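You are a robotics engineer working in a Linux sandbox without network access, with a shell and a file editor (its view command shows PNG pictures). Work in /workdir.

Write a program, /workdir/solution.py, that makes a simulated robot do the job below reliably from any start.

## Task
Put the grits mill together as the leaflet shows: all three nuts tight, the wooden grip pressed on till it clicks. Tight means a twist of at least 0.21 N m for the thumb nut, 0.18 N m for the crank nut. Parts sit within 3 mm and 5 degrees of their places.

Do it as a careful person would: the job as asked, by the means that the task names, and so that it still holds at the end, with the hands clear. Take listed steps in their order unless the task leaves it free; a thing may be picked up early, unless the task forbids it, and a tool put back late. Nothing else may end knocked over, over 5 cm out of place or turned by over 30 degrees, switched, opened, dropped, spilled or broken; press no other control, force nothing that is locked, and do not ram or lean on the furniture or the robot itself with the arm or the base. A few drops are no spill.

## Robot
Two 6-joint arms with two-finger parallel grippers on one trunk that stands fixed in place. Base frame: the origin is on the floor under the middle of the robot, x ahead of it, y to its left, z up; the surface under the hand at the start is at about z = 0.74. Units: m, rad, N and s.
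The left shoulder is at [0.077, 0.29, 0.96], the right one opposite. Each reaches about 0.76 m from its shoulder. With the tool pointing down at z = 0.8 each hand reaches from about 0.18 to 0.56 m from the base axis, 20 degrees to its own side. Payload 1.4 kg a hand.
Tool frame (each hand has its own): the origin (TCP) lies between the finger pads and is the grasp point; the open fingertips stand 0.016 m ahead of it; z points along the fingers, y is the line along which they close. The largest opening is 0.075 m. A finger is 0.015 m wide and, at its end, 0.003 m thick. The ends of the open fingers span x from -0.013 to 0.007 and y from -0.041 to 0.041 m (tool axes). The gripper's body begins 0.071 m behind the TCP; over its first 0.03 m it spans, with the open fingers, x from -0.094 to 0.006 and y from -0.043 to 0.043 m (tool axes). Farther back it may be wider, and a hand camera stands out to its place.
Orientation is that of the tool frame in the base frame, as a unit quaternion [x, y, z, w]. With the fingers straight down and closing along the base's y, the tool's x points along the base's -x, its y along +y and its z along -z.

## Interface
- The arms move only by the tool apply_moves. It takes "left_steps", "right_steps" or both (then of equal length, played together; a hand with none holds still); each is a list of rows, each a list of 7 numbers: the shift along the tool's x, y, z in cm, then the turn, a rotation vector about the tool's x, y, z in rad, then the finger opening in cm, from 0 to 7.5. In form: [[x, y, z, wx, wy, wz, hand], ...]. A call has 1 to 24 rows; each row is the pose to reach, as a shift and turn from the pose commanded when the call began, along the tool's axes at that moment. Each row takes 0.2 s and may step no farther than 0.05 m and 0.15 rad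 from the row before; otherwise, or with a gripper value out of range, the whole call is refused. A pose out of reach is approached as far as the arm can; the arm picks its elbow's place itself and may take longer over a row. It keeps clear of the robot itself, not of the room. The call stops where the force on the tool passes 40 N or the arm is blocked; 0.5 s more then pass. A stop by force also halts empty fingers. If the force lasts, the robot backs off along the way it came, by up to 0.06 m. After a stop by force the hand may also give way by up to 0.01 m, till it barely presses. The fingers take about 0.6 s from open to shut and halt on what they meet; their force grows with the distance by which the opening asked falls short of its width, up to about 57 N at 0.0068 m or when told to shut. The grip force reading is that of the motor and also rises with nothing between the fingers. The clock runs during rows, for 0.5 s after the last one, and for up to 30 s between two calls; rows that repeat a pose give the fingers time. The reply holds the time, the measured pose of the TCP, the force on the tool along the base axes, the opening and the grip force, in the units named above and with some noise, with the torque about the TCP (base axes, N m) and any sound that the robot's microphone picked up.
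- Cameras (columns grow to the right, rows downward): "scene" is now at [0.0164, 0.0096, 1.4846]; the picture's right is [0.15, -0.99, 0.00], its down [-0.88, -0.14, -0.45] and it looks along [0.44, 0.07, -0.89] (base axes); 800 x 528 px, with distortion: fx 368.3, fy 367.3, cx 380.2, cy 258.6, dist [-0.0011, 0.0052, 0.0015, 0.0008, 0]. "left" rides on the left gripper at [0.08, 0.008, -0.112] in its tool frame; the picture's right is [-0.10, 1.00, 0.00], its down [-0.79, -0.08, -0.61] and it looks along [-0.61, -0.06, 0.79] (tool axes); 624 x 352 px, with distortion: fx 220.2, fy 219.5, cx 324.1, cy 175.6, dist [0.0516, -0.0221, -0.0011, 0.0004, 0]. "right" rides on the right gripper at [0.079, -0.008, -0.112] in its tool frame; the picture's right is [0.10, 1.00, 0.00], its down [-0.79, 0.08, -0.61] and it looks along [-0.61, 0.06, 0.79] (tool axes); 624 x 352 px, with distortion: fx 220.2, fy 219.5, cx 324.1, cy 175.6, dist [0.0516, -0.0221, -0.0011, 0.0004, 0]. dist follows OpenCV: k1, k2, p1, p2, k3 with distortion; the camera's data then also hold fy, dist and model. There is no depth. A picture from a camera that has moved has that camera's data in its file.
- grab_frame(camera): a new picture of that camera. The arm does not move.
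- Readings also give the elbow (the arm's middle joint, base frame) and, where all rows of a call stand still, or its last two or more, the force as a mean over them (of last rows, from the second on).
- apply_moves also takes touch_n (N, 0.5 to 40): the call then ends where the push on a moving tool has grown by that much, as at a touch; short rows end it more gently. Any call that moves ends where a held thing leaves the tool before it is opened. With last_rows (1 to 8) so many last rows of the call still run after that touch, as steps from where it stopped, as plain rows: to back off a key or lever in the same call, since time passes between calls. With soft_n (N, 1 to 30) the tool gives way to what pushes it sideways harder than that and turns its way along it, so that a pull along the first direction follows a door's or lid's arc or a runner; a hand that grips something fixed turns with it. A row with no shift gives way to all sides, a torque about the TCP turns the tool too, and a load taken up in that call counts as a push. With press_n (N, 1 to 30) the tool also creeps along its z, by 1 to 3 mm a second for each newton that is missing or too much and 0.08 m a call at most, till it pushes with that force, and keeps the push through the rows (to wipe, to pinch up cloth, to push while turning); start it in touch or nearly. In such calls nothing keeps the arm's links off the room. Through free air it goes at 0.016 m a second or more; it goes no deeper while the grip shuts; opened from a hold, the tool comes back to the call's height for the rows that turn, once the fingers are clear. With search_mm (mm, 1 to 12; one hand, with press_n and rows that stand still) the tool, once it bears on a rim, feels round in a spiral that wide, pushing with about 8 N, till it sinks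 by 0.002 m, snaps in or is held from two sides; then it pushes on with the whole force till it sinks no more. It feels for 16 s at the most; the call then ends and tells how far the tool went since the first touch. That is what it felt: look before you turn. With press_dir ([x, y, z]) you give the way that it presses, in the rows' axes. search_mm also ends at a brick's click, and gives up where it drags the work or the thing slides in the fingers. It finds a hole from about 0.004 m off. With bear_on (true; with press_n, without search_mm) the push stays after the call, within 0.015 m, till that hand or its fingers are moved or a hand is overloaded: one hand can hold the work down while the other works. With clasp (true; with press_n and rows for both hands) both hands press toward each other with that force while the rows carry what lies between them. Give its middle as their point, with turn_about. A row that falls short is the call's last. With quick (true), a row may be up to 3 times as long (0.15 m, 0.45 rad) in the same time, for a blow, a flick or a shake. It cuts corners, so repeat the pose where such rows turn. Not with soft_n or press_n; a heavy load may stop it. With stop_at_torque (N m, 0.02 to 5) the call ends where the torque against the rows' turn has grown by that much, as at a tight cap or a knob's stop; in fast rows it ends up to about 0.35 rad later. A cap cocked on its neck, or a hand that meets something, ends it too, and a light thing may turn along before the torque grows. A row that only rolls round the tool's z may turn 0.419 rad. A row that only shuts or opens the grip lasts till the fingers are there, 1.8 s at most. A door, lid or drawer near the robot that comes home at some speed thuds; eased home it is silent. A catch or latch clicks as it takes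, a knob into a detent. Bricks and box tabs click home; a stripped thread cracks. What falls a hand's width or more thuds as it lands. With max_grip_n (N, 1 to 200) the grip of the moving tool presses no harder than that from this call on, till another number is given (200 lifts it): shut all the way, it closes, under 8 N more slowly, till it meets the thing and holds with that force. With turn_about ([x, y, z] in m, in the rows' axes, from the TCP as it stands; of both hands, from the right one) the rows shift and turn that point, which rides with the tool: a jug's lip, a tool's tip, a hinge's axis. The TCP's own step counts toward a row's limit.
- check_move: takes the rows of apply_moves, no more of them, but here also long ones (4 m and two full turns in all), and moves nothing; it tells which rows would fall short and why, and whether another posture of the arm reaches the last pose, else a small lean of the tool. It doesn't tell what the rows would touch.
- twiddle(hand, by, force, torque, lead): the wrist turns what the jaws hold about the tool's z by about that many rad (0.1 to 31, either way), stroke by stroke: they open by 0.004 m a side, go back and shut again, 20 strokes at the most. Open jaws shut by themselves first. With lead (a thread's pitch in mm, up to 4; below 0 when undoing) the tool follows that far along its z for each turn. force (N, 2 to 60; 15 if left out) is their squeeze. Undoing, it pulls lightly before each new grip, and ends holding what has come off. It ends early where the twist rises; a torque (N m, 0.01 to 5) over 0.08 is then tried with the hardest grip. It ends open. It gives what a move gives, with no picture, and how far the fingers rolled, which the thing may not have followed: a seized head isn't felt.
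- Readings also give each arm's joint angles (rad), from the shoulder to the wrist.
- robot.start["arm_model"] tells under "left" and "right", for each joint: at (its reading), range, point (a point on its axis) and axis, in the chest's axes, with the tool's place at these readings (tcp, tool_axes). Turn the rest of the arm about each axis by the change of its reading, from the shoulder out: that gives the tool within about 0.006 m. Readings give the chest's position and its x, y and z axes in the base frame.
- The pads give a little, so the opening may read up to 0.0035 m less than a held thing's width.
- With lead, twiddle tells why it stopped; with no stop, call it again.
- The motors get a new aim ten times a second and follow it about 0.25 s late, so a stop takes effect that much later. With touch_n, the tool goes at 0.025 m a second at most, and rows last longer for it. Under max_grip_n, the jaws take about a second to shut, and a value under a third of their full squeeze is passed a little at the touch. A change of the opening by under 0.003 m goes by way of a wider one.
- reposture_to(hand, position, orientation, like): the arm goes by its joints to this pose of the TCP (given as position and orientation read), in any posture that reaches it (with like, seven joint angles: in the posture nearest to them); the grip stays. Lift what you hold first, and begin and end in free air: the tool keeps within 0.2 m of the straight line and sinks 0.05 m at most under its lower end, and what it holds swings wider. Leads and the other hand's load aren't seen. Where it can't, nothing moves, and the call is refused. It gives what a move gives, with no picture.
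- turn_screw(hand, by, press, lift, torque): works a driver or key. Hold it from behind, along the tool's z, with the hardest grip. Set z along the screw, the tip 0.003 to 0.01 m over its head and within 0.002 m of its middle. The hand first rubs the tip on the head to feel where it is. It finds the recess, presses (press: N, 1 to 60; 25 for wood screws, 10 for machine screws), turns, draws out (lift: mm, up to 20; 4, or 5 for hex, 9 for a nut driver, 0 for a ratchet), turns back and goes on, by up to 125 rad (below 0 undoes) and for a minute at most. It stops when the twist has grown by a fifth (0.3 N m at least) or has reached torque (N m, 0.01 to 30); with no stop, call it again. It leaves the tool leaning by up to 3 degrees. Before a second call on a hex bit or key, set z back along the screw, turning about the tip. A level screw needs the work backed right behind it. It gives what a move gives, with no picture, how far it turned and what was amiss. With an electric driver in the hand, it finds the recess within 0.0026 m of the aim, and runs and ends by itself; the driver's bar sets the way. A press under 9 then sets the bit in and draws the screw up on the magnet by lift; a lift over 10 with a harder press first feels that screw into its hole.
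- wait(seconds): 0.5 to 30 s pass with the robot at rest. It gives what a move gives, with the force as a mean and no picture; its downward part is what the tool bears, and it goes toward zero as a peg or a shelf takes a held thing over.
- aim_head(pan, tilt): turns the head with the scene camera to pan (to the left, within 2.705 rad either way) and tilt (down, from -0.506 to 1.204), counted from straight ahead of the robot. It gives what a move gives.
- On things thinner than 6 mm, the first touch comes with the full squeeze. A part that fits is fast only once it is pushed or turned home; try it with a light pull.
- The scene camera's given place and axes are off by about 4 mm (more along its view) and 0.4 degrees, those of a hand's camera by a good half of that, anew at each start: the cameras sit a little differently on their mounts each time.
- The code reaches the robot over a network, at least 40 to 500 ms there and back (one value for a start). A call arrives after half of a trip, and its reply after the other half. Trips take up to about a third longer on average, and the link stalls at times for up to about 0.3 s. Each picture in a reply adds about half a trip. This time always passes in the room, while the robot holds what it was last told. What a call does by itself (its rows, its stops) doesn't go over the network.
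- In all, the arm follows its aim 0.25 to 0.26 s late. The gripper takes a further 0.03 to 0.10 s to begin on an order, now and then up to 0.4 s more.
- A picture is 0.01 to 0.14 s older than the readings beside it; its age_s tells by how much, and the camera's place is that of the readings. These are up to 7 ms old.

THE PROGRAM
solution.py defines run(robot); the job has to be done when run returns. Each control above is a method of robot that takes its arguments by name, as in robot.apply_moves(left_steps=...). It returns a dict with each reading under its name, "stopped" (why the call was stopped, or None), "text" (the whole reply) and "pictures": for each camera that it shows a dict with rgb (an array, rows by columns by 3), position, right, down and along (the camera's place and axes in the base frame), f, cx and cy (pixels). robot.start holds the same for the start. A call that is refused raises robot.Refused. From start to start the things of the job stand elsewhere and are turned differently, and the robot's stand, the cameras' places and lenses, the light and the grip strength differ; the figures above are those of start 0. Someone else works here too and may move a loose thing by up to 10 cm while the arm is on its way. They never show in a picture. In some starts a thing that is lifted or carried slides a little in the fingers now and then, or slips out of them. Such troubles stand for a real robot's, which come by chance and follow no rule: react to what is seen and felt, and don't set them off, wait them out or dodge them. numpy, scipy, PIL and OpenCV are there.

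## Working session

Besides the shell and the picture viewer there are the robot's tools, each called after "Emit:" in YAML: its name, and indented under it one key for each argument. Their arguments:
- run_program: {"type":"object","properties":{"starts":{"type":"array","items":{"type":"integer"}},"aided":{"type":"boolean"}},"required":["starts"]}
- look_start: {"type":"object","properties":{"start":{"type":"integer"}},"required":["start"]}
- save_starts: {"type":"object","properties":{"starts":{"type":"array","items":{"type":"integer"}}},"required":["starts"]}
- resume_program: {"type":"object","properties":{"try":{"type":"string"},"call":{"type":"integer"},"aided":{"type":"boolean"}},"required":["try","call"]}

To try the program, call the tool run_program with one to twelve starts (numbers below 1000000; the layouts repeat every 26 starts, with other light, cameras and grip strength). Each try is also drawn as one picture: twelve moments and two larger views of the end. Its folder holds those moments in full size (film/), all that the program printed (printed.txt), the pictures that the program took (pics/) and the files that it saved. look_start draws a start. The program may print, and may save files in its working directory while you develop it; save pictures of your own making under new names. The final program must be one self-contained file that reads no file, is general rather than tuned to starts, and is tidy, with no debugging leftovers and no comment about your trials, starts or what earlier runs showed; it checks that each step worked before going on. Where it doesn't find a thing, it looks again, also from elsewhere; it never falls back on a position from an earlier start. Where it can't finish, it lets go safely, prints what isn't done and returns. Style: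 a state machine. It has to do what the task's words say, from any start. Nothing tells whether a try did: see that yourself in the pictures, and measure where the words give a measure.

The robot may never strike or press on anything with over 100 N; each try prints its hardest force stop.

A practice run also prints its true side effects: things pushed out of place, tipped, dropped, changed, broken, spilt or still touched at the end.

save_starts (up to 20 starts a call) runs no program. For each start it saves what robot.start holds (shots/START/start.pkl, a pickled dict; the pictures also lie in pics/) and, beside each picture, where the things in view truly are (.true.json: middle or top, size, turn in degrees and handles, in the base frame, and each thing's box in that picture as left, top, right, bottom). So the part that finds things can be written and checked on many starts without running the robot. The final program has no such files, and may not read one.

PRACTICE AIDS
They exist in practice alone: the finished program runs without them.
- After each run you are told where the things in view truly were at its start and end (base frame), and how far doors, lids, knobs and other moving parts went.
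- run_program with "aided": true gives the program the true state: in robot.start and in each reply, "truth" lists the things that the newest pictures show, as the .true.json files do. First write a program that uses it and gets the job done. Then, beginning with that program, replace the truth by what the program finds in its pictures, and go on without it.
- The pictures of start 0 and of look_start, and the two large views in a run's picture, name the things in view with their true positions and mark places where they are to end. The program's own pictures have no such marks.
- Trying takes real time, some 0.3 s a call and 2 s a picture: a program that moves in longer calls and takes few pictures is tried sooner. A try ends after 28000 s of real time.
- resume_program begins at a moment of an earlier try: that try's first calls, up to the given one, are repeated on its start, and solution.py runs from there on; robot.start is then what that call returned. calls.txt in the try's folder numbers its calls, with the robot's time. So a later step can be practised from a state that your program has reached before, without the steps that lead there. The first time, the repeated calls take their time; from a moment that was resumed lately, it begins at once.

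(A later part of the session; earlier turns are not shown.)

```bash
cd /workdir/dev/src; cat 10_base.py 20_shapes.py
```

```text
"""Put the grits mill together with two arms.

The cameras find every part by its colour and fit a model of its edges to the picture. One
filter holds the poses of the parts together with the errors of the arms and cameras. A planner
picks the hand and the grasp, and sets a part down in between where one grasp cannot do it.
The state machine at the end of the file works through the leaflet and checks each step.

Units are m, rad and N, except in the drawings of the parts, which are in mm.
"""
import copy
import enum
from collections import Counter, namedtuple
from dataclasses import dataclass
from functools import cache, cached_property
from itertools import product

import cv2
import numpy as np
from numpy.linalg import inv, norm
from scipy.spatial import cKDTree
from scipy.spatial.transform import Rotation

PI = np.pi
TABLE = 0.74
STAND_FRONT, STAND_TOP = 0.16, 0.9
SIDES = {"left": 1.0, "right": -1.0}


class Setback(Exception):
    """A step did not work out."""


# ---------------------------------------------------------------------------- rigid motions

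def shift(x=0.0, y=0.0, z=0.0):
    return np.array([[1, 0, 0, x], [0, 1, 0, y], [0, 0, 1, z], [0, 0, 0, 1.0]])


def turn_x(angle):
    c, s = np.cos(angle), np.sin(angle)
    return np.array([[1, 0, 0, 0], [0, c, -s, 0], [0, s, c, 0], [0, 0, 0, 1]])


def turn_y(angle):
    c, s = np.cos(angle), np.sin(angle)
    return np.array([[c, 0, s, 0], [0, 1, 0, 0], [-s, 0, c, 0], [0, 0, 0, 1]])


def turn_z(angle):
    c, s = np.cos(angle), np.sin(angle)
    return np.array([[c, -s, 0, 0], [s, c, 0, 0], [0, 0, 1, 0], [0, 0, 0, 1]])


def spin(centre, angle):
    """A turn about the vertical through centre."""
    return shift(*centre[:2]) @ turn_z(angle) @ shift(-centre[0], -centre[1])


def from_twist(twist):
    pose = shift(*twist[:3])
    pose[:3, :3] = cv2.Rodrigues(np.array(twist[3:], float))[0]
    return pose


def to_twist(pose):
    return np.r_[pose[:3, 3], Rotation.from_matrix(pose[:3, :3]).as_rotvec()]


def adjoint(pose):
    rotation = pose[:3, :3]
    return np.block([[rotation, np.cross(pose[:3, 3], rotation.T).T],
                     [np.zeros((3, 3)), rotation]])


def apply(pose, points):
    return np.asarray(points) @ pose[:3, :3].T + pose[:3, 3]


def unit(vectors):
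    return vectors / np.maximum(norm(vectors, axis=-1, keepdims=True), 1e-18)


def yaw_of(pose):
    return np.arctan2(pose[1, 0], pose[0, 0])


def tilt_of(pose):
    return np.arccos(np.clip(pose[2, 2], -1, 1))


def levelled(pose):
    return shift(*pose[:3, 3]) @ turn_z(yaw_of(pose))


def wrap(angle, period=2 * PI):
    return (angle + period / 2) % period - period / 2


def around(count, period=2 * PI):
    return np.arange(count) * period / count


# ---------------------------------------------------------------------------- the arms' geometry

UPPER_ARM, FOREARM, ELBOW_BEND, WRIST = 0.264, 0.25224, 0.24017, 0.074
WRIST_TO_TOOL = np.array([0.044, 0.0, 0.1664])
JOINT_LOW = np.array([-2.583, -1.535, 0.035, -1.535, 0.035, -2.059])
JOINT_HIGH = np.array([3.019, 2.059, 3.054, 1.535, 3.106, 2.059])


def shoulder(side):
    return np.array([0.06, 0.3 * SIDES[side], 0.96])


def bearing(side, point):
    """The direction from the arm's first axis to a point."""
    x, y = point[:2] - shoulder(side)[:2]
    return np.arctan2(y, x)


def forward(side, joints):
    """The tool's pose, and the twist about the base origin that each joint gives it."""
    sign = -SIDES[side]
    links = [(shoulder(side), 2, sign, 0), ((0.02, 0, 0), 1, 1, 0), ((0, 0, UPPER_ARM), 1, 1, 0),
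             ((-0.06, 0, 0.245), 1, 1, 0), ((0, 0, WRIST), 0, sign, PI / 2),
             ((0, 0, 0), 2, sign, 0)]
    pose, points, axes = np.eye(4), [], []
    for angle, (offset, axis, way, zero) in zip(joints, links):
        pose = pose @ shift(*offset) @ (turn_x, turn_y, turn_z)[axis](way * (angle - zero))
        points.append(pose[:3, 3])
        axes.append(way * pose[:3, axis])
    return pose @ shift(*WRIST_TO_TOOL), np.c_[np.cross(points, axes), axes].T


def inverse(side, poses):
    """The joint angles for tool poses; the arm is stretched where it is too short."""
    sign, axes = -SIDES[side], poses[..., :3, :3]
    x, y, z = np.moveaxis(poses[..., :3, 3] - axes @ WRIST_TO_TOOL - shoulder(side), -1, 0)
    azimuth = np.arctan2(y, x)
    c, s = np.cos(azimuth)[..., None], np.sin(azimuth)[..., None]
    ahead = c * axes[..., 0, :] + s * axes[..., 1, :]
    aside = c * axes[..., 1, :] - s * axes[..., 0, :]
    pitch = np.arctan2(ahead[..., 2], axes[..., 2, 2]) % (2 * PI)
    lean = -np.arcsin(np.clip(aside[..., 2], -1, 1))
    roll = np.arctan2(aside[..., 0], aside[..., 1])
    out, up = np.hypot(x, y) - 0.02 - WRIST * np.sin(pitch), z - WRIST * np.cos(pitch)
    cosine = (out ** 2 + up ** 2 - UPPER_ARM ** 2 - FOREARM ** 2) / (2 * UPPER_ARM * FOREARM)
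    bend = np.arccos(np.clip(cosine, -1, 1))
    lift = np.arctan2(out, up) - np.angle(UPPER_ARM + FOREARM * np.exp(1j * bend))
    elbow = bend + ELBOW_BEND
    return np.stack([sign * azimuth, lift, elbow, pitch - lift - elbow,
                     PI / 2 + sign * lean, sign * roll], -1)


def slack(joints):
    """How far postures are from the joints' ends and from a stretched arm."""
    return np.minimum(np.minimum(joints - JOINT_LOW, JOINT_HIGH - joints).min(-1),
                      (joints[..., 2] - ELBOW_BEND - 0.1) / 2)


def point_rates(side, joints, point):
    """The velocity that each joint gives a point which rides with the tool."""
    twists = forward(side, joints)[1]
    return twists[:3] + np.cross(twists[3:].T, point).T


def pointing_down(point, yaw, pitch):
    """A tool pose with the fingers down, leaning by pitch toward the direction yaw."""
    return shift(*point) @ turn_z(yaw) @ turn_y(PI - pitch)


# ---------------------------------------------------------------------------- drawings of the parts

class Shape:
    """A solid made of lofts: stacks of rings that run up the outside and down the inside.

    The lofts of the body have the shape's colour, those of the trim any other. With smooth,
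    only the outline shows in a picture; otherwise the creases do too.
    """

    def __init__(self, colour, body, trim=(), smooth=False):
        self.colour = colour
        quads, edges = [], []
        for rings in [*body, *trim]:
            here = np.array(rings) / 1000
            above, beside = np.roll(here, -1, 0), np.roll(here, -1, 1)
            across = np.roll(above, -1, 1)
            normal = unit(np.cross(across - here, above - beside))
            quads.append(np.stack([here, beside, across, above, normal], 2).reshape(-1, 5, 3))
            for edge in ([here, beside, normal, np.roll(normal, 1, 0)],
                         [above, here, normal, np.roll(normal, 1, 1)]):
                edges.append(np.stack(edge, 2).reshape(-1, 4, 3))
        self.quads, self.normals = np.vstack(quads)[:, :4], np.vstack(quads)[:, 4]
        self.is_trim = np.arange(len(self.quads)) >= sum(map(len, quads[:len(body)]))
        start, end, left, right = np.vstack(edges).transpose(1, 0, 2)
        length, along = norm(end - start, axis=1), unit(end - start)
        bend = np.arctan2((np.cross(left, right) * along).sum(1), (left * right).sum(1))
        shows = (length > 1e-4) & ((bend > 0.01) | (bend < -0.5))
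        counts = np.where(shows, np.ceil(length / 0.002), 0).astype(int)
        edge = np.repeat(np.arange(len(start)), counts)
        share = (np.arange(len(edge)) - (np.cumsum(counts) - counts)[edge] + 0.5) / counts[edge]
        self.points = start[edge] + (end - start)[edge] * share[:, None]
        self.steps = (end - start)[edge] / counts[edge, None]
        self.left, self.right, self.convex = left[edge], right[edge], bend[edge] > 0
        self.sharp = np.abs(bend[edge]) > (1.3 if smooth else 0.5)
        self.centre = (self.points.min(0) + self.points.max(0)) / 2
        self.radius = norm((self.points - self.centre)[:, :2], axis=1).max()
        self.height = self.points[:, 2].max()

    @cache
    def cloud(self, spacing):
        """Points all over the surface."""
        patches = []
        for a, b, c, d in self.quads:
            u, v = (np.linspace(0, 1, int(size / spacing) + 2)[:, None]
                    for size in (max(norm(b - a), norm(c - d)), norm(d - a)))
            low, high = a + (b - a) * u, d + (c - d) * u
            patches.append((low + (high - low) * v[:, None]).reshape(-1, 3))
        points = np.vstack(patches)
        return points[np.unique(points // spacing, axis=0, return_index=True)[1]]


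def circle(radius, z, count=24, x=0):
    angle = around(count)
    return np.c_[x + radius * np.cos(angle), radius * np.sin(angle), np.full(count, z)]


def hexagon(flats, z, count=24):
    return circle(flats / 2 / np.cos(around(count) % (PI / 3) - PI / 6), z, count)


def lathe(profile, count=24, x=0):
    return [circle(max(radius, 0.01), z, count, x) for radius, z in profile]


def oblong(x0, x1, half, corner, z):
    centres = [(x1 - corner, half - corner), (x0 + corner, half - corner),
               (x0 + corner, corner - half), (x1 - corner, corner - half)]
    return np.array([(x + corner * np.cos(angle), y + corner * np.sin(angle), z)
                     for k, (x, y) in enumerate(centres)
                     for angle in (k + np.linspace(0, 1, 5)) * PI / 2])


def plate(x0, x1, half, corner, z0, z1, hole_x=0.0, hole=0.01):
    return [oblong(x0, x1, half, corner, z) for z in (z0, z1)] + [
        oblong(hole_x - hole, hole_x + hole, hole, 0.99 * hole, z) for z in (z1, z0)]


def finger(sign):
    """One finger, with its pad in the plane y = 0."""
    levels = [-70.5, -12.7, 0, 14.1]
    columns = [-84, -30.2, -18.3, -5.5], [5.3] * 4, [4.3, 0.9, 0, 0], [31.6, 7.6, 5.2, 2.7]
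    sections = [(-20, -19.9, 10, 10.1, levels[0])]
    sections += [(*(np.interp(z, levels, column) for column in columns), z)
                 for z in (-70.5, -40, -12.7, -6, 0, 7, 14.1)]
    sections += [(-2, -1.9, 1, 1.1, levels[-1])]
    return Shape("black", [[np.array([[back, inner, z], [front, inner, z], [front, outer, z],
                                      [back, outer, z]])[::sign] * [1, sign, 1]
                            for back, front, inner, outer, z in sections]])


SHAPES = {
    "board": Shape("white", [plate(-125, 125, 150, 12, 0, 10)]),
    "socket": Shape("white", [lathe([(7, 0), (13.6, 0), (13.6, 30), (7, 30)])]),
    "base": Shape(
        "red",
        [plate(-100, 100, 72, 22, 5, 13), lathe([(0, 13), (39.7, 13), (39.7, 33), (0, 33)], 48)]
        + [lathe([(0, 13), (8.5, 13), (8.5, 82.3), (0, 82.3)], x=x) for x in (-78, 78)],
        [[hexagon(25, 33), hexagon(25, 44.6), circle(6, 44.6), circle(6, 33)]]
        + [lathe([(0, 82.3), (3.8, 82.3), (3.8, 96), (2.8, 97), (0, 97)], 16, x)
           for x in (-78, 78)]),
    "pan": Shape("grey", [lathe([(41, 0), (63.6, 0), (66.1, 22), (63.7, 22), (61.2, 2.5),
                                 (43.4, 2.5), (43.4, 18), (41, 18)], 48)]),
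    "bed stone": Shape("grey", [lathe([(19, 0), (45, 0), (45, 19.7), (19, 19.7)], 48)],
                       [lathe([(7.2, 10), (19, 10), (19, 19.7), (12, 19.7), (12, 34), (7.2, 34)])]),
    "spindle": Shape("steel", [lathe([(0, 0), (4.5, 0), (6, 2), (6, 48), (7.7, 48), (7.7, 68.6),
                                      (6, 69.6), (6, 126), (5.4, 126), (5.4, 136), (3.9, 136),
                                      (3.9, 142), (2.9, 143), (0, 143)], 16)]),
    "runner stone": Shape("sand", [lathe([(21, 0), (45, 0), (45, 21.3), (21, 21.3)], 48)],
                          [lathe([(7.6, 14), (14, 14), (14, 38), (7.6, 38)])]),
    "case": Shape(
        "cream",
        [lathe([(48, 0), (51, 0), (51, 45.3), (26.4, 45.7), (26.4, 58), (22.6, 58), (22.6, 42.7),
                (48, 42.3)], 48),
         plate(49, 91, 12, 0.2, 42.8, 48, 78, 4.4), plate(-91, -49, 12, 0.2, 42.8, 48, -78, 4.4)]),
    "thumb nut": Shape("brass", [lathe([(4.1, 0), (7.3, 0), (7.3, 5.3), (13.8, 5.3), (13.8, 15),
                                        (4.1, 15)])]),
    "hopper": Shape("copper", [lathe([(19.2, 0), (21.4, 0), (21.4, 12.2), (26.8, 12.2),
                                      (26.8, 15.2), (21.4, 15.2), (21.4, 16), (43, 41.7), (43, 54),
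                                      (40.4, 54), (40.4, 42.7), (19.2, 17)], 36)]),
    "crank": Shape("black", [lathe([(5.4, 0), (12, 0), (12, 9.7), (5.4, 9.7)]),
                             plate(10, 84, 6, 0.01, 0.7, 9.1, 40),
                             lathe([(0, 0), (9, 0), (9, 9.7), (3.8, 9.7), (3.8, 27), (2.8, 28),
                                    (0, 28)], x=84)]),
    "crank nut": Shape("black", [lathe([(0, 10), (5.2, 10), (5.2, 0), (12.5, 0), (12.5, 12.8),
                                        (10.2, 16), (0, 16)])], smooth=True),
    "grip": Shape("walnut", [lathe([(0, 20), (4.2, 20), (4.2, 0), (10.6, 0), (10.6, 18.6),
                                    (13, 29.4), (13, 32), (9.3, 41), (0, 41)])], smooth=True),
    "finger+": finger(1),
    "finger-": finger(-1),
    "stand": Shape("black", [plate(0, 160, 460, 1, 880, 890)]),
    "palm": Shape("black", [plate(-94, 7, 62, 1, -135, -66)]),
}

# The range of log(R/G), log(B/G) and log(G) of each colour, beside the boards' white.
COLOURS = {
    "white": [(-0.03, 0.03), (-0.04, 0.03), (-0.5, 0.3)],
    "wood": [(0.08, 0.28), (-0.38, -0.19), (-1.2, 0.3)],
    "red": [(0.42, 1.1), (-0.17, 0.05), (-1.9, -0.5)],
    "copper": [(0.37, 0.8), (-0.52, -0.22), (-1.9, -0.3)],
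    "brass": [(0.08, 0.42), (-1.2, -0.47), (-1.6, 0.1)],
    "walnut": [(0.2, 0.42), (-0.28, -0.1), (-1.8, -0.85)],
    "sand": [(0.1, 0.17), (-0.19, -0.1), (-1.0, -0.1)],
    "cream": [(0.0, 0.07), (-0.17, -0.075), (-0.8, 0.1)],
    "grey": [(-0.02, 0.06), (-0.08, 0.04), (-1.2, -0.42)],
    "steel": [(-0.02, 0.08), (-0.1, 0.04), (-0.9, -0.3)],
    "black": [(-0.05, 0.1), (-0.1, 0.1), (-2.5, -0.85)],
}


def kind_of(name):
    return name.rstrip(" 12")


def shape_of(name):
    return SHAPES[kind_of(name)]


# A place for the fingers: they come down the frame's z and close along its y, or turned from
# that in so many even steps.
Hold = namedtuple("Hold", "frame width turns", defaults=[1])
# A tight spot on a part's way down: the height of the part's underside there, whether a hexagon
# has to match, and how far up the part the opening lies.
Gate = namedtuple("Gate", "height keyed mouth", defaults=[False, 0.0])


@dataclass(frozen=True)
class Part:
    """What the job needs to know about a part; heights are above the base's feet."""
    host: str = ""              # the part that it goes onto
    seat: float = 0.0           # height of its underside in the finished mill
    clear: float = 0.0          # height from which it must come straight down
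    gates: tuple = ()
    holds: tuple = ()
    weight: float = 0.0
    tight: float = 0.0          # the twist that makes a nut tight
    gap: float = 0.02           # how much wider than it the fingers open
    rests: tuple = (0.0,)       # the tilts at which it lies still on level ground
    leans: float = 0.25         # how far the edge of a board may tilt it from those
    period: float = 0.0         # the turn after which it looks the same; 0 for a round part


PARTS = {
    "board": Part(leans=0, period=PI),
    "socket": Part(),
    "base": Part(holds=(Hold(shift(z=0.043), 0.026, 6),), leans=0, period=PI),
    "pan": Part("base", 0.014, 0.11, (Gate(0.034),),
                (Hold(shift(0, 0.0641, 0.015) @ turn_x(-0.113), 0.0024, 2),), 1.5, gap=0.016),
    "bed stone": Part("base", 0.034, 0.11, (Gate(0.045, True),),
                      (Hold(shift(z=0.031), 0.024),), 3.4),
    "spindle": Part("base", 0.02, 0.085, (Gate(0.068), Gate(0.045)),
                    (Hold(shift(z=0.092), 0.012),), 1.2, rests=(PI / 2,), leans=0),
    "runner stone": Part("base", 0.054, 0.177, (Gate(0.149, False, 0.014), Gate(0.075, True, 0.014)),
                         (Hold(shift(z=0.0335), 0.028),), 3.4),
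    "case": Part("base", 0.04, 0.177, (Gate(0.076), Gate(0.054, False, 0.043)),
                 (Hold(shift(z=0.056), 0.0525, 24),), 1.5, period=PI),
    "thumb nut": Part("base", 0.088, 0.12, (Gate(0.097),),
                      (Hold(shift(z=0.011), 0.0275), Hold(shift(z=0.005) @ turn_x(PI), 0.0275)),
                      0.3, tight=0.21, gap=0.014, rests=(0, PI / 2, PI), leans=0.9),
    "hopper": Part("case", 0.086, 0.177, (Gate(0.098),),
                   (Hold(shift(0, 0.0417, 0.052), 0.0026, 2),), 1.0, gap=0.016, rests=(0, 1.05)),
    "crank": Part("spindle", 0.146, 0.18, (Gate(0.163), Gate(0.156, True)),
                  tuple(Hold(shift(x, 0, 0.0095), 0.012, 2) for x in (0.03, 0.05)), 0.8,
                  rests=(0, PI / 2, -PI / 2), leans=0.45, period=2 * PI),
    "crank nut": Part("spindle", 0.156, 0.185, (Gate(0.163),),
                      (Hold(shift(z=0.0105), 0.025), Hold(shift(z=0.005) @ turn_x(PI), 0.025)),
                      0.2, tight=0.18, gap=0.014, rests=(0, PI / 2, PI), leans=0.9),
    "grip": Part("crank", 0.156, 0.19, (Gate(0.174),), (Hold(shift(z=0.031), 0.025),), 0.1,
                 rests=(0, 1.5), leans=0),
}
THREAD = 0.00125 / (2 * PI)
CRANK_PIN = Hold(shift(0.084, 0, 0.02), 0.0076)
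LEAFLET = ["pan", "bed stone", "spindle", "runner stone", "case", "thumb nut 1", "thumb nut 2",
           "hopper", "crank", "crank nut", "grip"]
BOARDS = ["board 1", "board 2"]
OFF_AXIS = {"thumb nut 1": 0.078, "thumb nut 2": -0.078, "grip": 0.084}
SLABS = {"board": (0.125, 0.15, 0.01), "base": (0.1, 0.072, 0.013)}
SOCKET = np.array([0.08, 0.07, 0.01])


def part_of(name):
    return PARTS[kind_of(name)]


def seat_on_host(name):
    part = part_of(name)
    return shift(OFF_AXIS.get(name, 0), 0, part.seat - PARTS[part.host].seat)


def filled(radius, *spans):
    """Balls (x, y, z, radius) that fill a box."""
    return list(product(*(np.linspace(low + radius, high - radius,
                                      max(1, round((high - low) / radius / 1.3)))
                          for low, high in spans), [radius]))


@cache
def hand_balls(opening):
    """The room that a hand takes up: its body, camera, bracket, wrist and fingers."""
    balls = (filled(21, (-96, 9), (-60, 60), (-110, -67))
             + filled(20, (55, 113), (-28, 28), (-155, -94))
             + filled(40, (-88, 60), (-40, 40), (-190, -105))
             + filled(50, (-94, 6), (-50, 50), (-280, -140)))
    for z in (13.5, 10, 6, 1, -5, -12, -21, -32, -45, -60):
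        radius = np.interp(z, (-60, -13, 13.5), (14, 4, 1.5))
        back = np.interp(z, (-60, 13.5), (-96, -7))
        balls += [(x, way * (500 * opening + radius), z, radius)
                  for x, _ in filled(radius, (back, 6)) for way in (1, -1)]
    return np.array(balls) / 1000
```

```bash
cd /workdir/dev/src; cat 30_view.py 40_world.py
```

```text
# ---------------------------------------------------------------------------- pictures

Outline = namedtuple("Outline", "points pixels normals weights")


def paint(canvas, polygons, values):
    for polygon, value in zip(np.round(np.multiply(polygons, 8)).astype(np.int32), values):
        cv2.fillConvexPoly(canvas, polygon, float(value), shift=3)
    return canvas


def facing(shape, pose):
    """Which quads of a shape face a camera, in whose frame it has this pose."""
    return ((shape.quads[:, 0] - inv(pose)[:3, 3]) * shape.normals).sum(1) < 0


class View:
    """One picture. Its methods take points and poses in the camera's frame."""

    def __init__(self, camera, picture):
        self.camera = camera
        self.focal = np.array([picture["f"], picture.get("fy", picture["f"])])
        self.middle = np.array([picture["cx"], picture["cy"]])
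        self.lens = np.array(picture.get("dist", np.zeros(5)), float)
        left, _, right = np.linalg.svd(np.c_[picture["right"], picture["down"], picture["along"]])
        self.given = shift(*picture["position"])
        self.given[:3, :3] = left @ right
        self.image = cv2.GaussianBlur(np.asarray(picture["rgb"], np.float32), (0, 0), 0.5)
        self.size = np.array(self.image.shape[1::-1])
        self.cover = np.full(self.image.shape[:2], 9, np.float32)   # depth of what is in the way
        self.white = np.zeros(3, np.float32)
        self.colour_maps = {}
        self.scores = {}        # how well it bears out each thing that was fitted to it

    def project(self, points):
        flat = np.clip(points[..., :2] / np.maximum(points[..., 2:], 1e-3), -9, 9)
        k1, k2, p1, p2, _ = self.lens
        r2 = np.minimum((flat ** 2).sum(-1, keepdims=True), 3.0)
        bent = flat * (1 + k1 * r2 + k2 * r2 ** 2 + 2 * flat @ [[p2], [p1]]) + r2 * [p2, p1]
        return bent * self.focal + self.middle

    def ray(self, pixel):
        ray = np.r_[(pixel - self.middle) / self.focal, 1]
        for _ in range(4):
            ray[:2] += (pixel - self.project(ray)) / self.focal
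        return ray

    def sample(self, image, pixels):
        spot = np.clip(np.round(pixels).astype(int), 0, self.size - 1)
        return image[spot[..., 1], spot[..., 0]]

    def shows(self, points):
        pixels = self.project(points)
        inside = ((pixels > 3) & (pixels < self.size - 4)).all(-1) & (points[..., 2] > 0.02)
        return inside & (points[..., 2] < self.sample(self.cover, pixels))

    def fullness(self, shape, pose):
        """1 for a shape that is mostly in sight, falling to 0 for a hidden one."""
        return min(1.0, np.sqrt(self.shows(apply(pose, shape.points[::5])).mean() / 0.8))

    def hide_behind(self, items):
        quads = np.vstack([apply(pose, shape.quads[facing(shape, pose)]) for shape, pose in items])
        quads = quads[quads[..., 2].min(1) > 0.01]
        depth = quads[..., 2].min(1)
        order = np.argsort(-depth)
        layer = paint(np.full_like(self.cover, 9), self.project(quads[order]), depth[order] + 0.002)
        self.cover = np.minimum(self.cover, cv2.erode(layer, np.ones((5, 5))))

    def hide_balls(self, centres, radii):
        for centre, radius in zip(centres, radii):
            if centre[2] > radius:
                ring = circle(radius, 0, 12) @ np.roll(np.linalg.svd([centre])[2], -1, 0)
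                paint(self.cover, [self.project(centre + ring)], [0])

    @cached_property
    def tones(self):
        red, green, blue = cv2.split(np.log(cv2.GaussianBlur(self.image, (0, 0), 0.6) + 8))
        return cv2.merge([red - green, blue - green, green])

    def likeness(self, colour):
        """How well each pixel has a colour, from 0 to 1."""
        if colour not in self.colour_maps:
            low, high = np.array(COLOURS[colour], np.float32).T + self.white
            off = (self.tones - np.clip(self.tones, low, high)) / np.float32([0.03, 0.035, 0.15])
            self.colour_maps[colour] = np.exp(-(off ** 2).sum(2))
        return self.colour_maps[colour]

    @cached_property
    def edge_maps(self):
        """How plainly an edge runs near each pixel, for eight directions of its normal."""
        soft = cv2.GaussianBlur(self.image, (0, 0), 0.7)
        down, right = np.gradient(soft, axis=(0, 1)) / (soft.mean(2, keepdims=True) + 25)
        power = (down ** 2 + right ** 2).sum(2) + 1e-9
        maps = []
        for angle in around(8, PI):
            share = ((right * np.cos(angle) + down * np.sin(angle)) ** 2).sum(2) / power
            maps.append(cv2.GaussianBlur(share ** 3 * power / (power + 0.04 ** 2), (0, 0), 1.0))
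        return np.array(maps, np.float32)

    def outlines(self, items, gap=2.5):
        """The edges that show of each (shape, pose), as points about gap pixels apart."""
        fronts = [facing(shape, pose) for shape, pose in items]
        quads = np.vstack([apply(pose, shape.quads[front])
                           for (shape, pose), front in zip(items, fronts)])
        planes = np.vstack([shape.normals[front] @ pose[:3, :3].T
                            for (shape, pose), front in zip(items, fronts)])
        ahead = quads[..., 2].min(1) > 0.005
        quads, planes = quads[ahead], planes[ahead]
        found = []
        for shape, pose in items:
            sight = shape.points - inv(pose)[:3, 3]
            left, right = (sight * shape.left).sum(1) < 0, (sight * shape.right).sum(1) < 0
            contour = (left != right) & shape.convex
            index = np.flatnonzero(contour | (left & right & shape.sharp))
            points = apply(pose, shape.points[index])
            pixels = self.project(points)
            along = self.project(points + shape.steps[index] @ pose[:3, :3].T) - pixels
            keep = np.diff(np.cumsum(norm(along, axis=1)) // gap, prepend=0) > 0
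            keep &= self.shows(points)
            outward = unit(shape.left[index] + shape.right[index]) @ pose[:3, :3].T
            lifted = points + 0.0002 * outward - 0.0012 * unit(points)
            keep[keep] = ~self.behind(lifted[keep], quads, planes)
            found.append(Outline(points[keep], pixels[keep], unit(along[keep, ::-1]) * [1, -1],
                                 np.where(contour[index[keep]], 1.0, 0.4)))
        return found

    @staticmethod
    def behind(points, quads, planes):
        spots, corners = points[:, :2] / points[:, 2:], quads[..., :2] / quads[..., 2:]
        (x0, y0), (x1, y1), (x, y) = corners.min(1).T, corners.max(1).T, spots.T[..., None]
        point, quad = np.nonzero((x >= x0) & (x <= x1) & (y >= y0) & (y <= y1))
        a = corners[quad] - spots[point, None]
        b = np.roll(a, -1, 1)
        within = (a[..., 0] * b[..., 1] <= a[..., 1] * b[..., 0]).all(1)
        beyond = (planes[quad] * (points[point] - quads[quad, 0])).sum(1) < -1e-5
        return np.bincount(point[within & beyond], minlength=len(points)) > 0

    def edges_near(self, outline, reach):
        """The offsets and strengths of the five plainest edges across each point of an outline."""
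        offsets = np.arange(-reach - 1, reach + 1.01, 0.5)
        line = outline.pixels[:, None] + outline.normals[:, None] * offsets[:, None]
        along = outline.normals[:, None, ::-1] * [-1, 1]
        profile = np.mean([cv2.remap(self.image, (line + step * along).astype(np.float32), None,
                                     cv2.INTER_CUBIC, borderMode=cv2.BORDER_REPLICATE)
                           for step in (-1.2, 0, 1.2)], axis=0)
        slope = norm(profile[:, 2:] - profile[:, :-2], axis=2)
        before, here, after = slope[:, :-2], slope[:, 1:-1], slope[:, 2:]
        at = offsets[2:-2] + 0.25 * (before - after) / np.minimum(before - 2 * here + after, -1e-6)
        peak = (here >= before) & (here > after)
        power = (peak * here / (profile[:, 2:-2].mean(2) + 25)) ** 2
        best = np.argsort(-power, 1)[:, :5]
        return (np.take_along_axis(at * peak, best, 1),
                np.take_along_axis(power / (power + 0.06 ** 2), best, 1))

    def support(self, outline):
        """How much of an outline the picture bears out, and how much there is of it."""
        if len(outline.points) == 0:
            return 0.0, 0.0
        offsets, strength = self.edges_near(outline, 2)
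        return (strength * np.exp(-offsets ** 2)).max(1) @ outline.weights, outline.weights.sum()

    def colour_match(self, shape, pose, reach):
        """The shape's colour inside its outline less that outside, for each shift up to reach."""
        front = facing(shape, pose)
        pixels = np.clip(self.project(apply(pose, shape.quads[front])), -50, self.size + 50)
        low = pixels.min((0, 1)).astype(int) - 6
        size = pixels.max((0, 1)).astype(int) + 7 - low
        drawn = paint(np.zeros(size[::-1], np.uint8), pixels - low, 1 + shape.is_trim[front])
        inside = (drawn == 1) & (cv2.erode(drawn, np.ones((2, 2))) > 0)
        outside = (drawn == 0) & (cv2.dilate(drawn, np.ones((9, 9))) > 0)
        crop = np.c_[np.eye(2), reach - low]
        seen = (self.cover > apply(pose, shape.centre)[2]).astype(np.float32)
        seen, like = (cv2.warpAffine(image, crop, tuple(map(int, size + 2 * reach)))
                      for image in (seen, self.likeness(shape.colour)))
        means = []
        for mask in (inside.astype(np.float32), outside.astype(np.float32)):
            total, count = (cv2.matchTemplate(image, mask, cv2.TM_CCORR)
                            for image in (like * seen, seen))
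            means.append(total / np.maximum(count, 0.4 * mask.sum() + 1))
        return means[0] - 0.8 * means[1]

    def best_shift(self, shape, pose, reach):
        """The shift in pixels that best lays a shape on the picture, and how well it does."""
        extent = norm(np.ptp(self.project(apply(pose, shape.points[::10])), axis=0))
        outline = self.outlines([(shape, pose)], max(2.5, extent / 20))[0]
        edges = np.zeros((2 * reach + 1,) * 2, np.float32)
        angles = np.arctan2(outline.normals[:, 1], outline.normals[:, 0])
        for pixel, angle, weight in zip(outline.pixels, angles, outline.weights):
            edge_map = self.edge_maps[round(angle * 8 / PI) % 8]
            edges += weight * cv2.getRectSubPix(edge_map, edges.shape, tuple(pixel))
        score = edges / (outline.weights.sum() + 3) + self.colour_match(shape, pose, reach)
        _, best, _, where = cv2.minMaxLoc(score)
        return np.array(where) - reach, best


# ---------------------------------------------------------------------------- the filter

COARSE, FINE = (12, 9, 6, 4, 2.5, 1.5, 1, 0.7), (4, 2.5, 1.5, 1, 0.7)


class Estimate:
    """A tree of uncertain frames with one joint covariance.

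    Each node has six unknowns: a twist of its frame, or for an arm the errors of its joints.
    """

    def __init__(self, joints=()):
        self.parent, self.frame, self.slot = {}, {}, {}
        self.joints, self.joint_errors = joints, {side: np.zeros(6) for side in joints}
        self.covariance = np.zeros((0, 0))

    def fork(self):
        """A copy that goes on following the same joint readings."""
        return copy.deepcopy(self, {id(self.joints): self.joints})

    def put(self, name, parent, frame, spread=0.0):
        """Set a node anew; spread holds the deviations of its twist."""
        if name not in self.slot:
            self.slot[name] = slice(len(self.covariance), len(self.covariance) + 6)
            self.covariance = np.pad(self.covariance, (0, 6))
        self.parent[name], self.frame[name] = parent, frame
        self.covariance[self.slot[name]] = self.covariance[:, self.slot[name]] = 0
        self.loosen(name, spread)

    def loosen(self, name, spread, axes=np.eye(4)):
        """Add doubt along and about axes, which are given in the node's frame."""
        scaled = adjoint(axes) * spread
        self.covariance[self.slot[name], self.slot[name]] += scaled @ scaled.T

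    def locate(self, name):
        """A node's pose, and the twist that each unknown gives it."""
        if name is None:
            return np.eye(4), np.zeros((6, len(self.covariance)))
        pose, rates = self.locate(self.parent[name])
        if name in self.joints:
            tool, twists = forward(name, self.joints[name] + self.joint_errors[name])
            rates[:, self.slot[name]] = adjoint(pose) @ twists
            return pose @ tool, rates
        pose = pose @ self.frame[name]
        rates[:, self.slot[name]] = adjoint(pose)
        return pose, rates

    def pose(self, name):
        return self.locate(name)[0]

    def outlines(self, view, names):
        to_camera = inv(self.pose(view.camera))
        return view.outlines([(shape_of(name), to_camera @ self.pose(name)) for name in names])

    def fit(self, view, names, widths):
        """Draw the named things onto the picture's edges, looking less widely each round."""
        count = len(self.covariance)
        moved, after = np.zeros(count), self.covariance
        for width in widths:
            outlines = self.outlines(view, names)
            outline = Outline(*map(np.concatenate, zip(*outlines)))
            if len(outline.points) == 0:
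                break
            slopes = np.vstack([self.slopes(view, *pair) for pair in zip(names, outlines)])
            offsets, strength = view.edges_near(outline, int(2.5 * width + 2))
            strength = strength ** 2 * outline.weights[:, None]
            step = np.zeros(count)
            for sigma in width * np.array([1, 0.8, 0.65]):
                share = strength * np.exp(-((offsets - (slopes @ step)[:, None]) / sigma) ** 2 / 2)
                share /= (share.sum(1, keepdims=True) + 0.15) * 2.5 * (sigma ** 2 + 0.1)
                information = (slopes.T * share.sum(1)) @ slopes
                gain = inv(np.eye(count) + self.covariance @ information)
                step = gain @ (self.covariance @ (slopes.T @ (share * offsets).sum(1)) - moved)
                after = gain @ self.covariance
            self.move(step)
            moved += step
        self.covariance = (after + after.T) / 2

    def shift_onto(self, view, name, reach):
        """Make a first rough step toward the place in the picture that suits a thing best."""
        outline = self.outlines(view, [name])[0]
        if len(outline.points) > 8:
            pose = inv(self.pose(view.camera)) @ self.pose(name)
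            offsets = outline.normals @ view.best_shift(shape_of(name), pose, reach)[0]
            slopes = self.slopes(view, name, outline)
            pull = self.covariance @ slopes.T * 2 / len(offsets)
            self.move(np.linalg.solve(np.eye(len(pull)) + pull @ slopes, pull @ offsets))

    def slopes(self, view, name, outline):
        """How far each unknown moves each point of an outline along its normal, in pixels."""
        camera, camera_rates = self.locate(view.camera)
        moved = view.project(outline.points[:, None] + 1e-6 * np.eye(3)) - outline.pixels[:, None]
        pull = (moved * outline.normals[:, None]).sum(2) @ camera[:3, :3].T / 1e-6
        wrench = np.c_[pull, np.cross(apply(camera, outline.points), pull)]
        return wrench @ (self.locate(name)[1] - camera_rates)

    def move(self, step):
        for name, slot in self.slot.items():
            if name in self.joints:
                self.joint_errors[name] = self.joint_errors[name] + step[slot]
            else:
                self.frame[name] = self.frame[name] @ from_twist(step[slot])


# ---------------------------------------------------------------------------- what is where

class Link:
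    """The robot and its newest readings."""

    def __init__(self, robot):
        self.robot, self.joints, self.clicks = robot, {}, 0
        self.note(robot.start)

    def note(self, reading):
        self.reading = reading
        self.clicks += "click" in reading.get("text", "")
        for side in SIDES:
            self.joints[side] = np.delete(reading[f"{side}_joint angles"], 2)
        return reading

    def call(self, control, **arguments):
        try:
            return self.note(getattr(self.robot, control)(**arguments))
        except self.robot.Refused as refusal:
            raise Setback(f"{control} was refused: {refusal}") from refusal

    def picture(self, camera):
        return self.robot.grab_frame(camera=camera)["pictures"][camera]


class Obstacles:
    """A cloud of points, the table, the robot's stand and any wall beside the table."""
    FAR = 0.08

    def __init__(self, cloud, table):
        self.tree, self.table = cKDTree(cloud, balanced_tree=False), table

    def distance(self, points):
        x, y, z = np.moveaxis(points, -1, 0)
        walls = np.minimum(self.table.left - y, y - self.table.right)
        stand = np.hypot(np.maximum(x - STAND_FRONT, 0), np.maximum(z - STAND_TOP, 0))
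        things = self.tree.query(points, eps=0.05, distance_upper_bound=self.FAR)[0]
        return np.min([things, stand, walls, z - TABLE], axis=0)


CELL = 0.004
GRID = np.dstack(np.meshgrid(np.arange(0.13, 0.95, CELL), np.arange(-0.8, 0.85, CELL),
                             indexing="ij"))


def at_height(spots, z):
    return np.concatenate([spots, np.full((*spots.shape[:-1], 1), z)], -1)


class Table:
    """The table's edges. At the back it ends where the leaflet or a wall stands on it."""

    def __init__(self, cells):
        xs, ys = GRID[:, 0, 0], GRID[0, :, 1]
        self.front = xs[cells.mean(1) > 0.1].min()
        self.right, self.left = ys[cells.mean(0) > 0.1][[0, -1]]
        self.back = np.c_[(cells * xs[:, None]).max(0), ys][(ys > self.right + 0.03)
                                                            & (ys < self.left - 0.03)]
        self.cloud = np.vstack([at_height(self.back + (0.45 * height, 0), TABLE + height)
                                for height in np.arange(0, 0.3, 0.01)])

    def inset(self, spots):
        """How far spots lie from the nearest edge."""
        x, y = spots[..., 0], spots[..., 1]
        back = np.interp(y, self.back[:, 1], self.back[:, 0])
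        return np.min([x - self.front, back - x, y - self.right, self.left - y], axis=0)


def put_thing(estimate, name, parent, pose, spread, axes=None):
    """Set a thing at a pose, with doubt along axes that are level through its middle if not given."""
    if axes is None:
        axes = shift(*apply(pose, shape_of(name).centre))
    estimate.put(name, parent, inv(estimate.pose(parent)) @ pose)
    estimate.loosen(name, spread, inv(pose) @ axes)
    if not part_of(name).period:
        roll = estimate.slot[name].stop - 1
        estimate.covariance[roll] = estimate.covariance[:, roll] = 0


class World:
    """Where the things and the arms truly are, as far as the pictures have shown it."""

    def __init__(self, link):
        self.link = link
        self.estimate = estimate = Estimate(link.joints)
        self.things, self.mill = [], []
        self.held = {}
        self.mounts = {}
        self.table = Table(np.ones(GRID.shape[:2], bool))
        estimate.put("head", None, np.eye(4))
        estimate.put("scene camera", "head", np.eye(4), (0.004, 0.004, 0.006, 0.007, 0.007, 0.007))
        for side in SIDES:
            given = View(side, link.reading["pictures"][side]).given
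            self.mounts[side] = inv(forward(side, link.joints[side])[0]) @ given
            estimate.put(f"{side} foot", None, np.eye(4))
            estimate.loosen(f"{side} foot", [0.005] * 3 + [0.004] * 3, shift(*shoulder(side)))
            estimate.put(side, f"{side} foot", None, (0.006, 0.005, 0.005, 0.03, 0.03, 0.03))
            estimate.put(f"{side} hand", side, np.eye(4))
            estimate.put(f"{side} camera", f"{side} hand", self.mounts[side],
                         (0.0025, 0.0025, 0.003, 0.004, 0.004, 0.004))

    def pose(self, name):
        return self.estimate.pose(name)

    def middle(self, name):
        return apply(self.pose(name), shape_of(name).centre)

    def seat(self, name):
        return self.pose(part_of(name).host) @ seat_on_host(name)

    def off_seat(self, name):
        """A part's pose, counted from its seat."""
        return inv(self.seat(name)) @ self.pose(name)

    def height(self, name):
        return part_of(name).seat + self.off_seat(name)[2, 3]

    def put(self, name, parent, pose, spread, axes=None):
        put_thing(self.estimate, name, parent, pose, spread, axes)
        if name not in self.things:
            self.things.append(name)

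    def forget(self, name):
        self.things = [thing for thing in self.things if thing != name]

    def loose(self):
        return [name for name in self.things
                if name in LEAFLET and name not in [*self.mill, *self.held.values()]]

    def obstacles(self, without=(), hands=()):
        """What is in the way: the things that nobody holds, and hands at the given poses."""
        clouds = [apply(self.pose(name), shape_of(name).cloud(0.003)) for name in self.things
                  if name not in [*without, *self.held.values()]]
        balls, ways = hand_balls(0.04)[:, None], unit(np.array(list(product((-1, 0, 1), repeat=3))))
        clouds += [apply(hand, balls[..., :3] + balls[..., 3:] * ways).reshape(-1, 3)
                   for hand in hands]
        return Obstacles(np.vstack([self.table.cloud, *clouds]), self.table)

    def ground(self, name, points):
        """The height of what would bear the named thing at each point."""
        height = np.full(points.shape[:-1], TABLE)
        for slab in self.things:
            if kind_of(slab) in SLABS and name in LEAFLET:
                *halves, top = SLABS[kind_of(slab)]
                over = (np.abs(apply(inv(self.pose(slab)), points)[..., :2]) < halves).all(-1)
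                height[over] = TABLE + top
        return height

    def resting(self, name, pose, spot=None):
        """A pose let down onto the ground, with the thing's middle over spot."""
        if spot is not None:
            pose = shift(*(spot[:2] - apply(pose, shape_of(name).centre)[:2])) @ pose
        points = apply(pose, shape_of(name).points)
        return shift(z=(self.ground(name, points) - points[:, 2]).max()) @ pose

    def downhill(self, name, spot, margin):
        """The way that the ground falls under a thing at a spot; zero where it is level."""
        ring = circle(shape_of(name).radius + margin, 0)
        heights = self.ground(name, ring + np.r_[spot[:2], TABLE])
        return unit((heights.max() - heights) @ ring)
```

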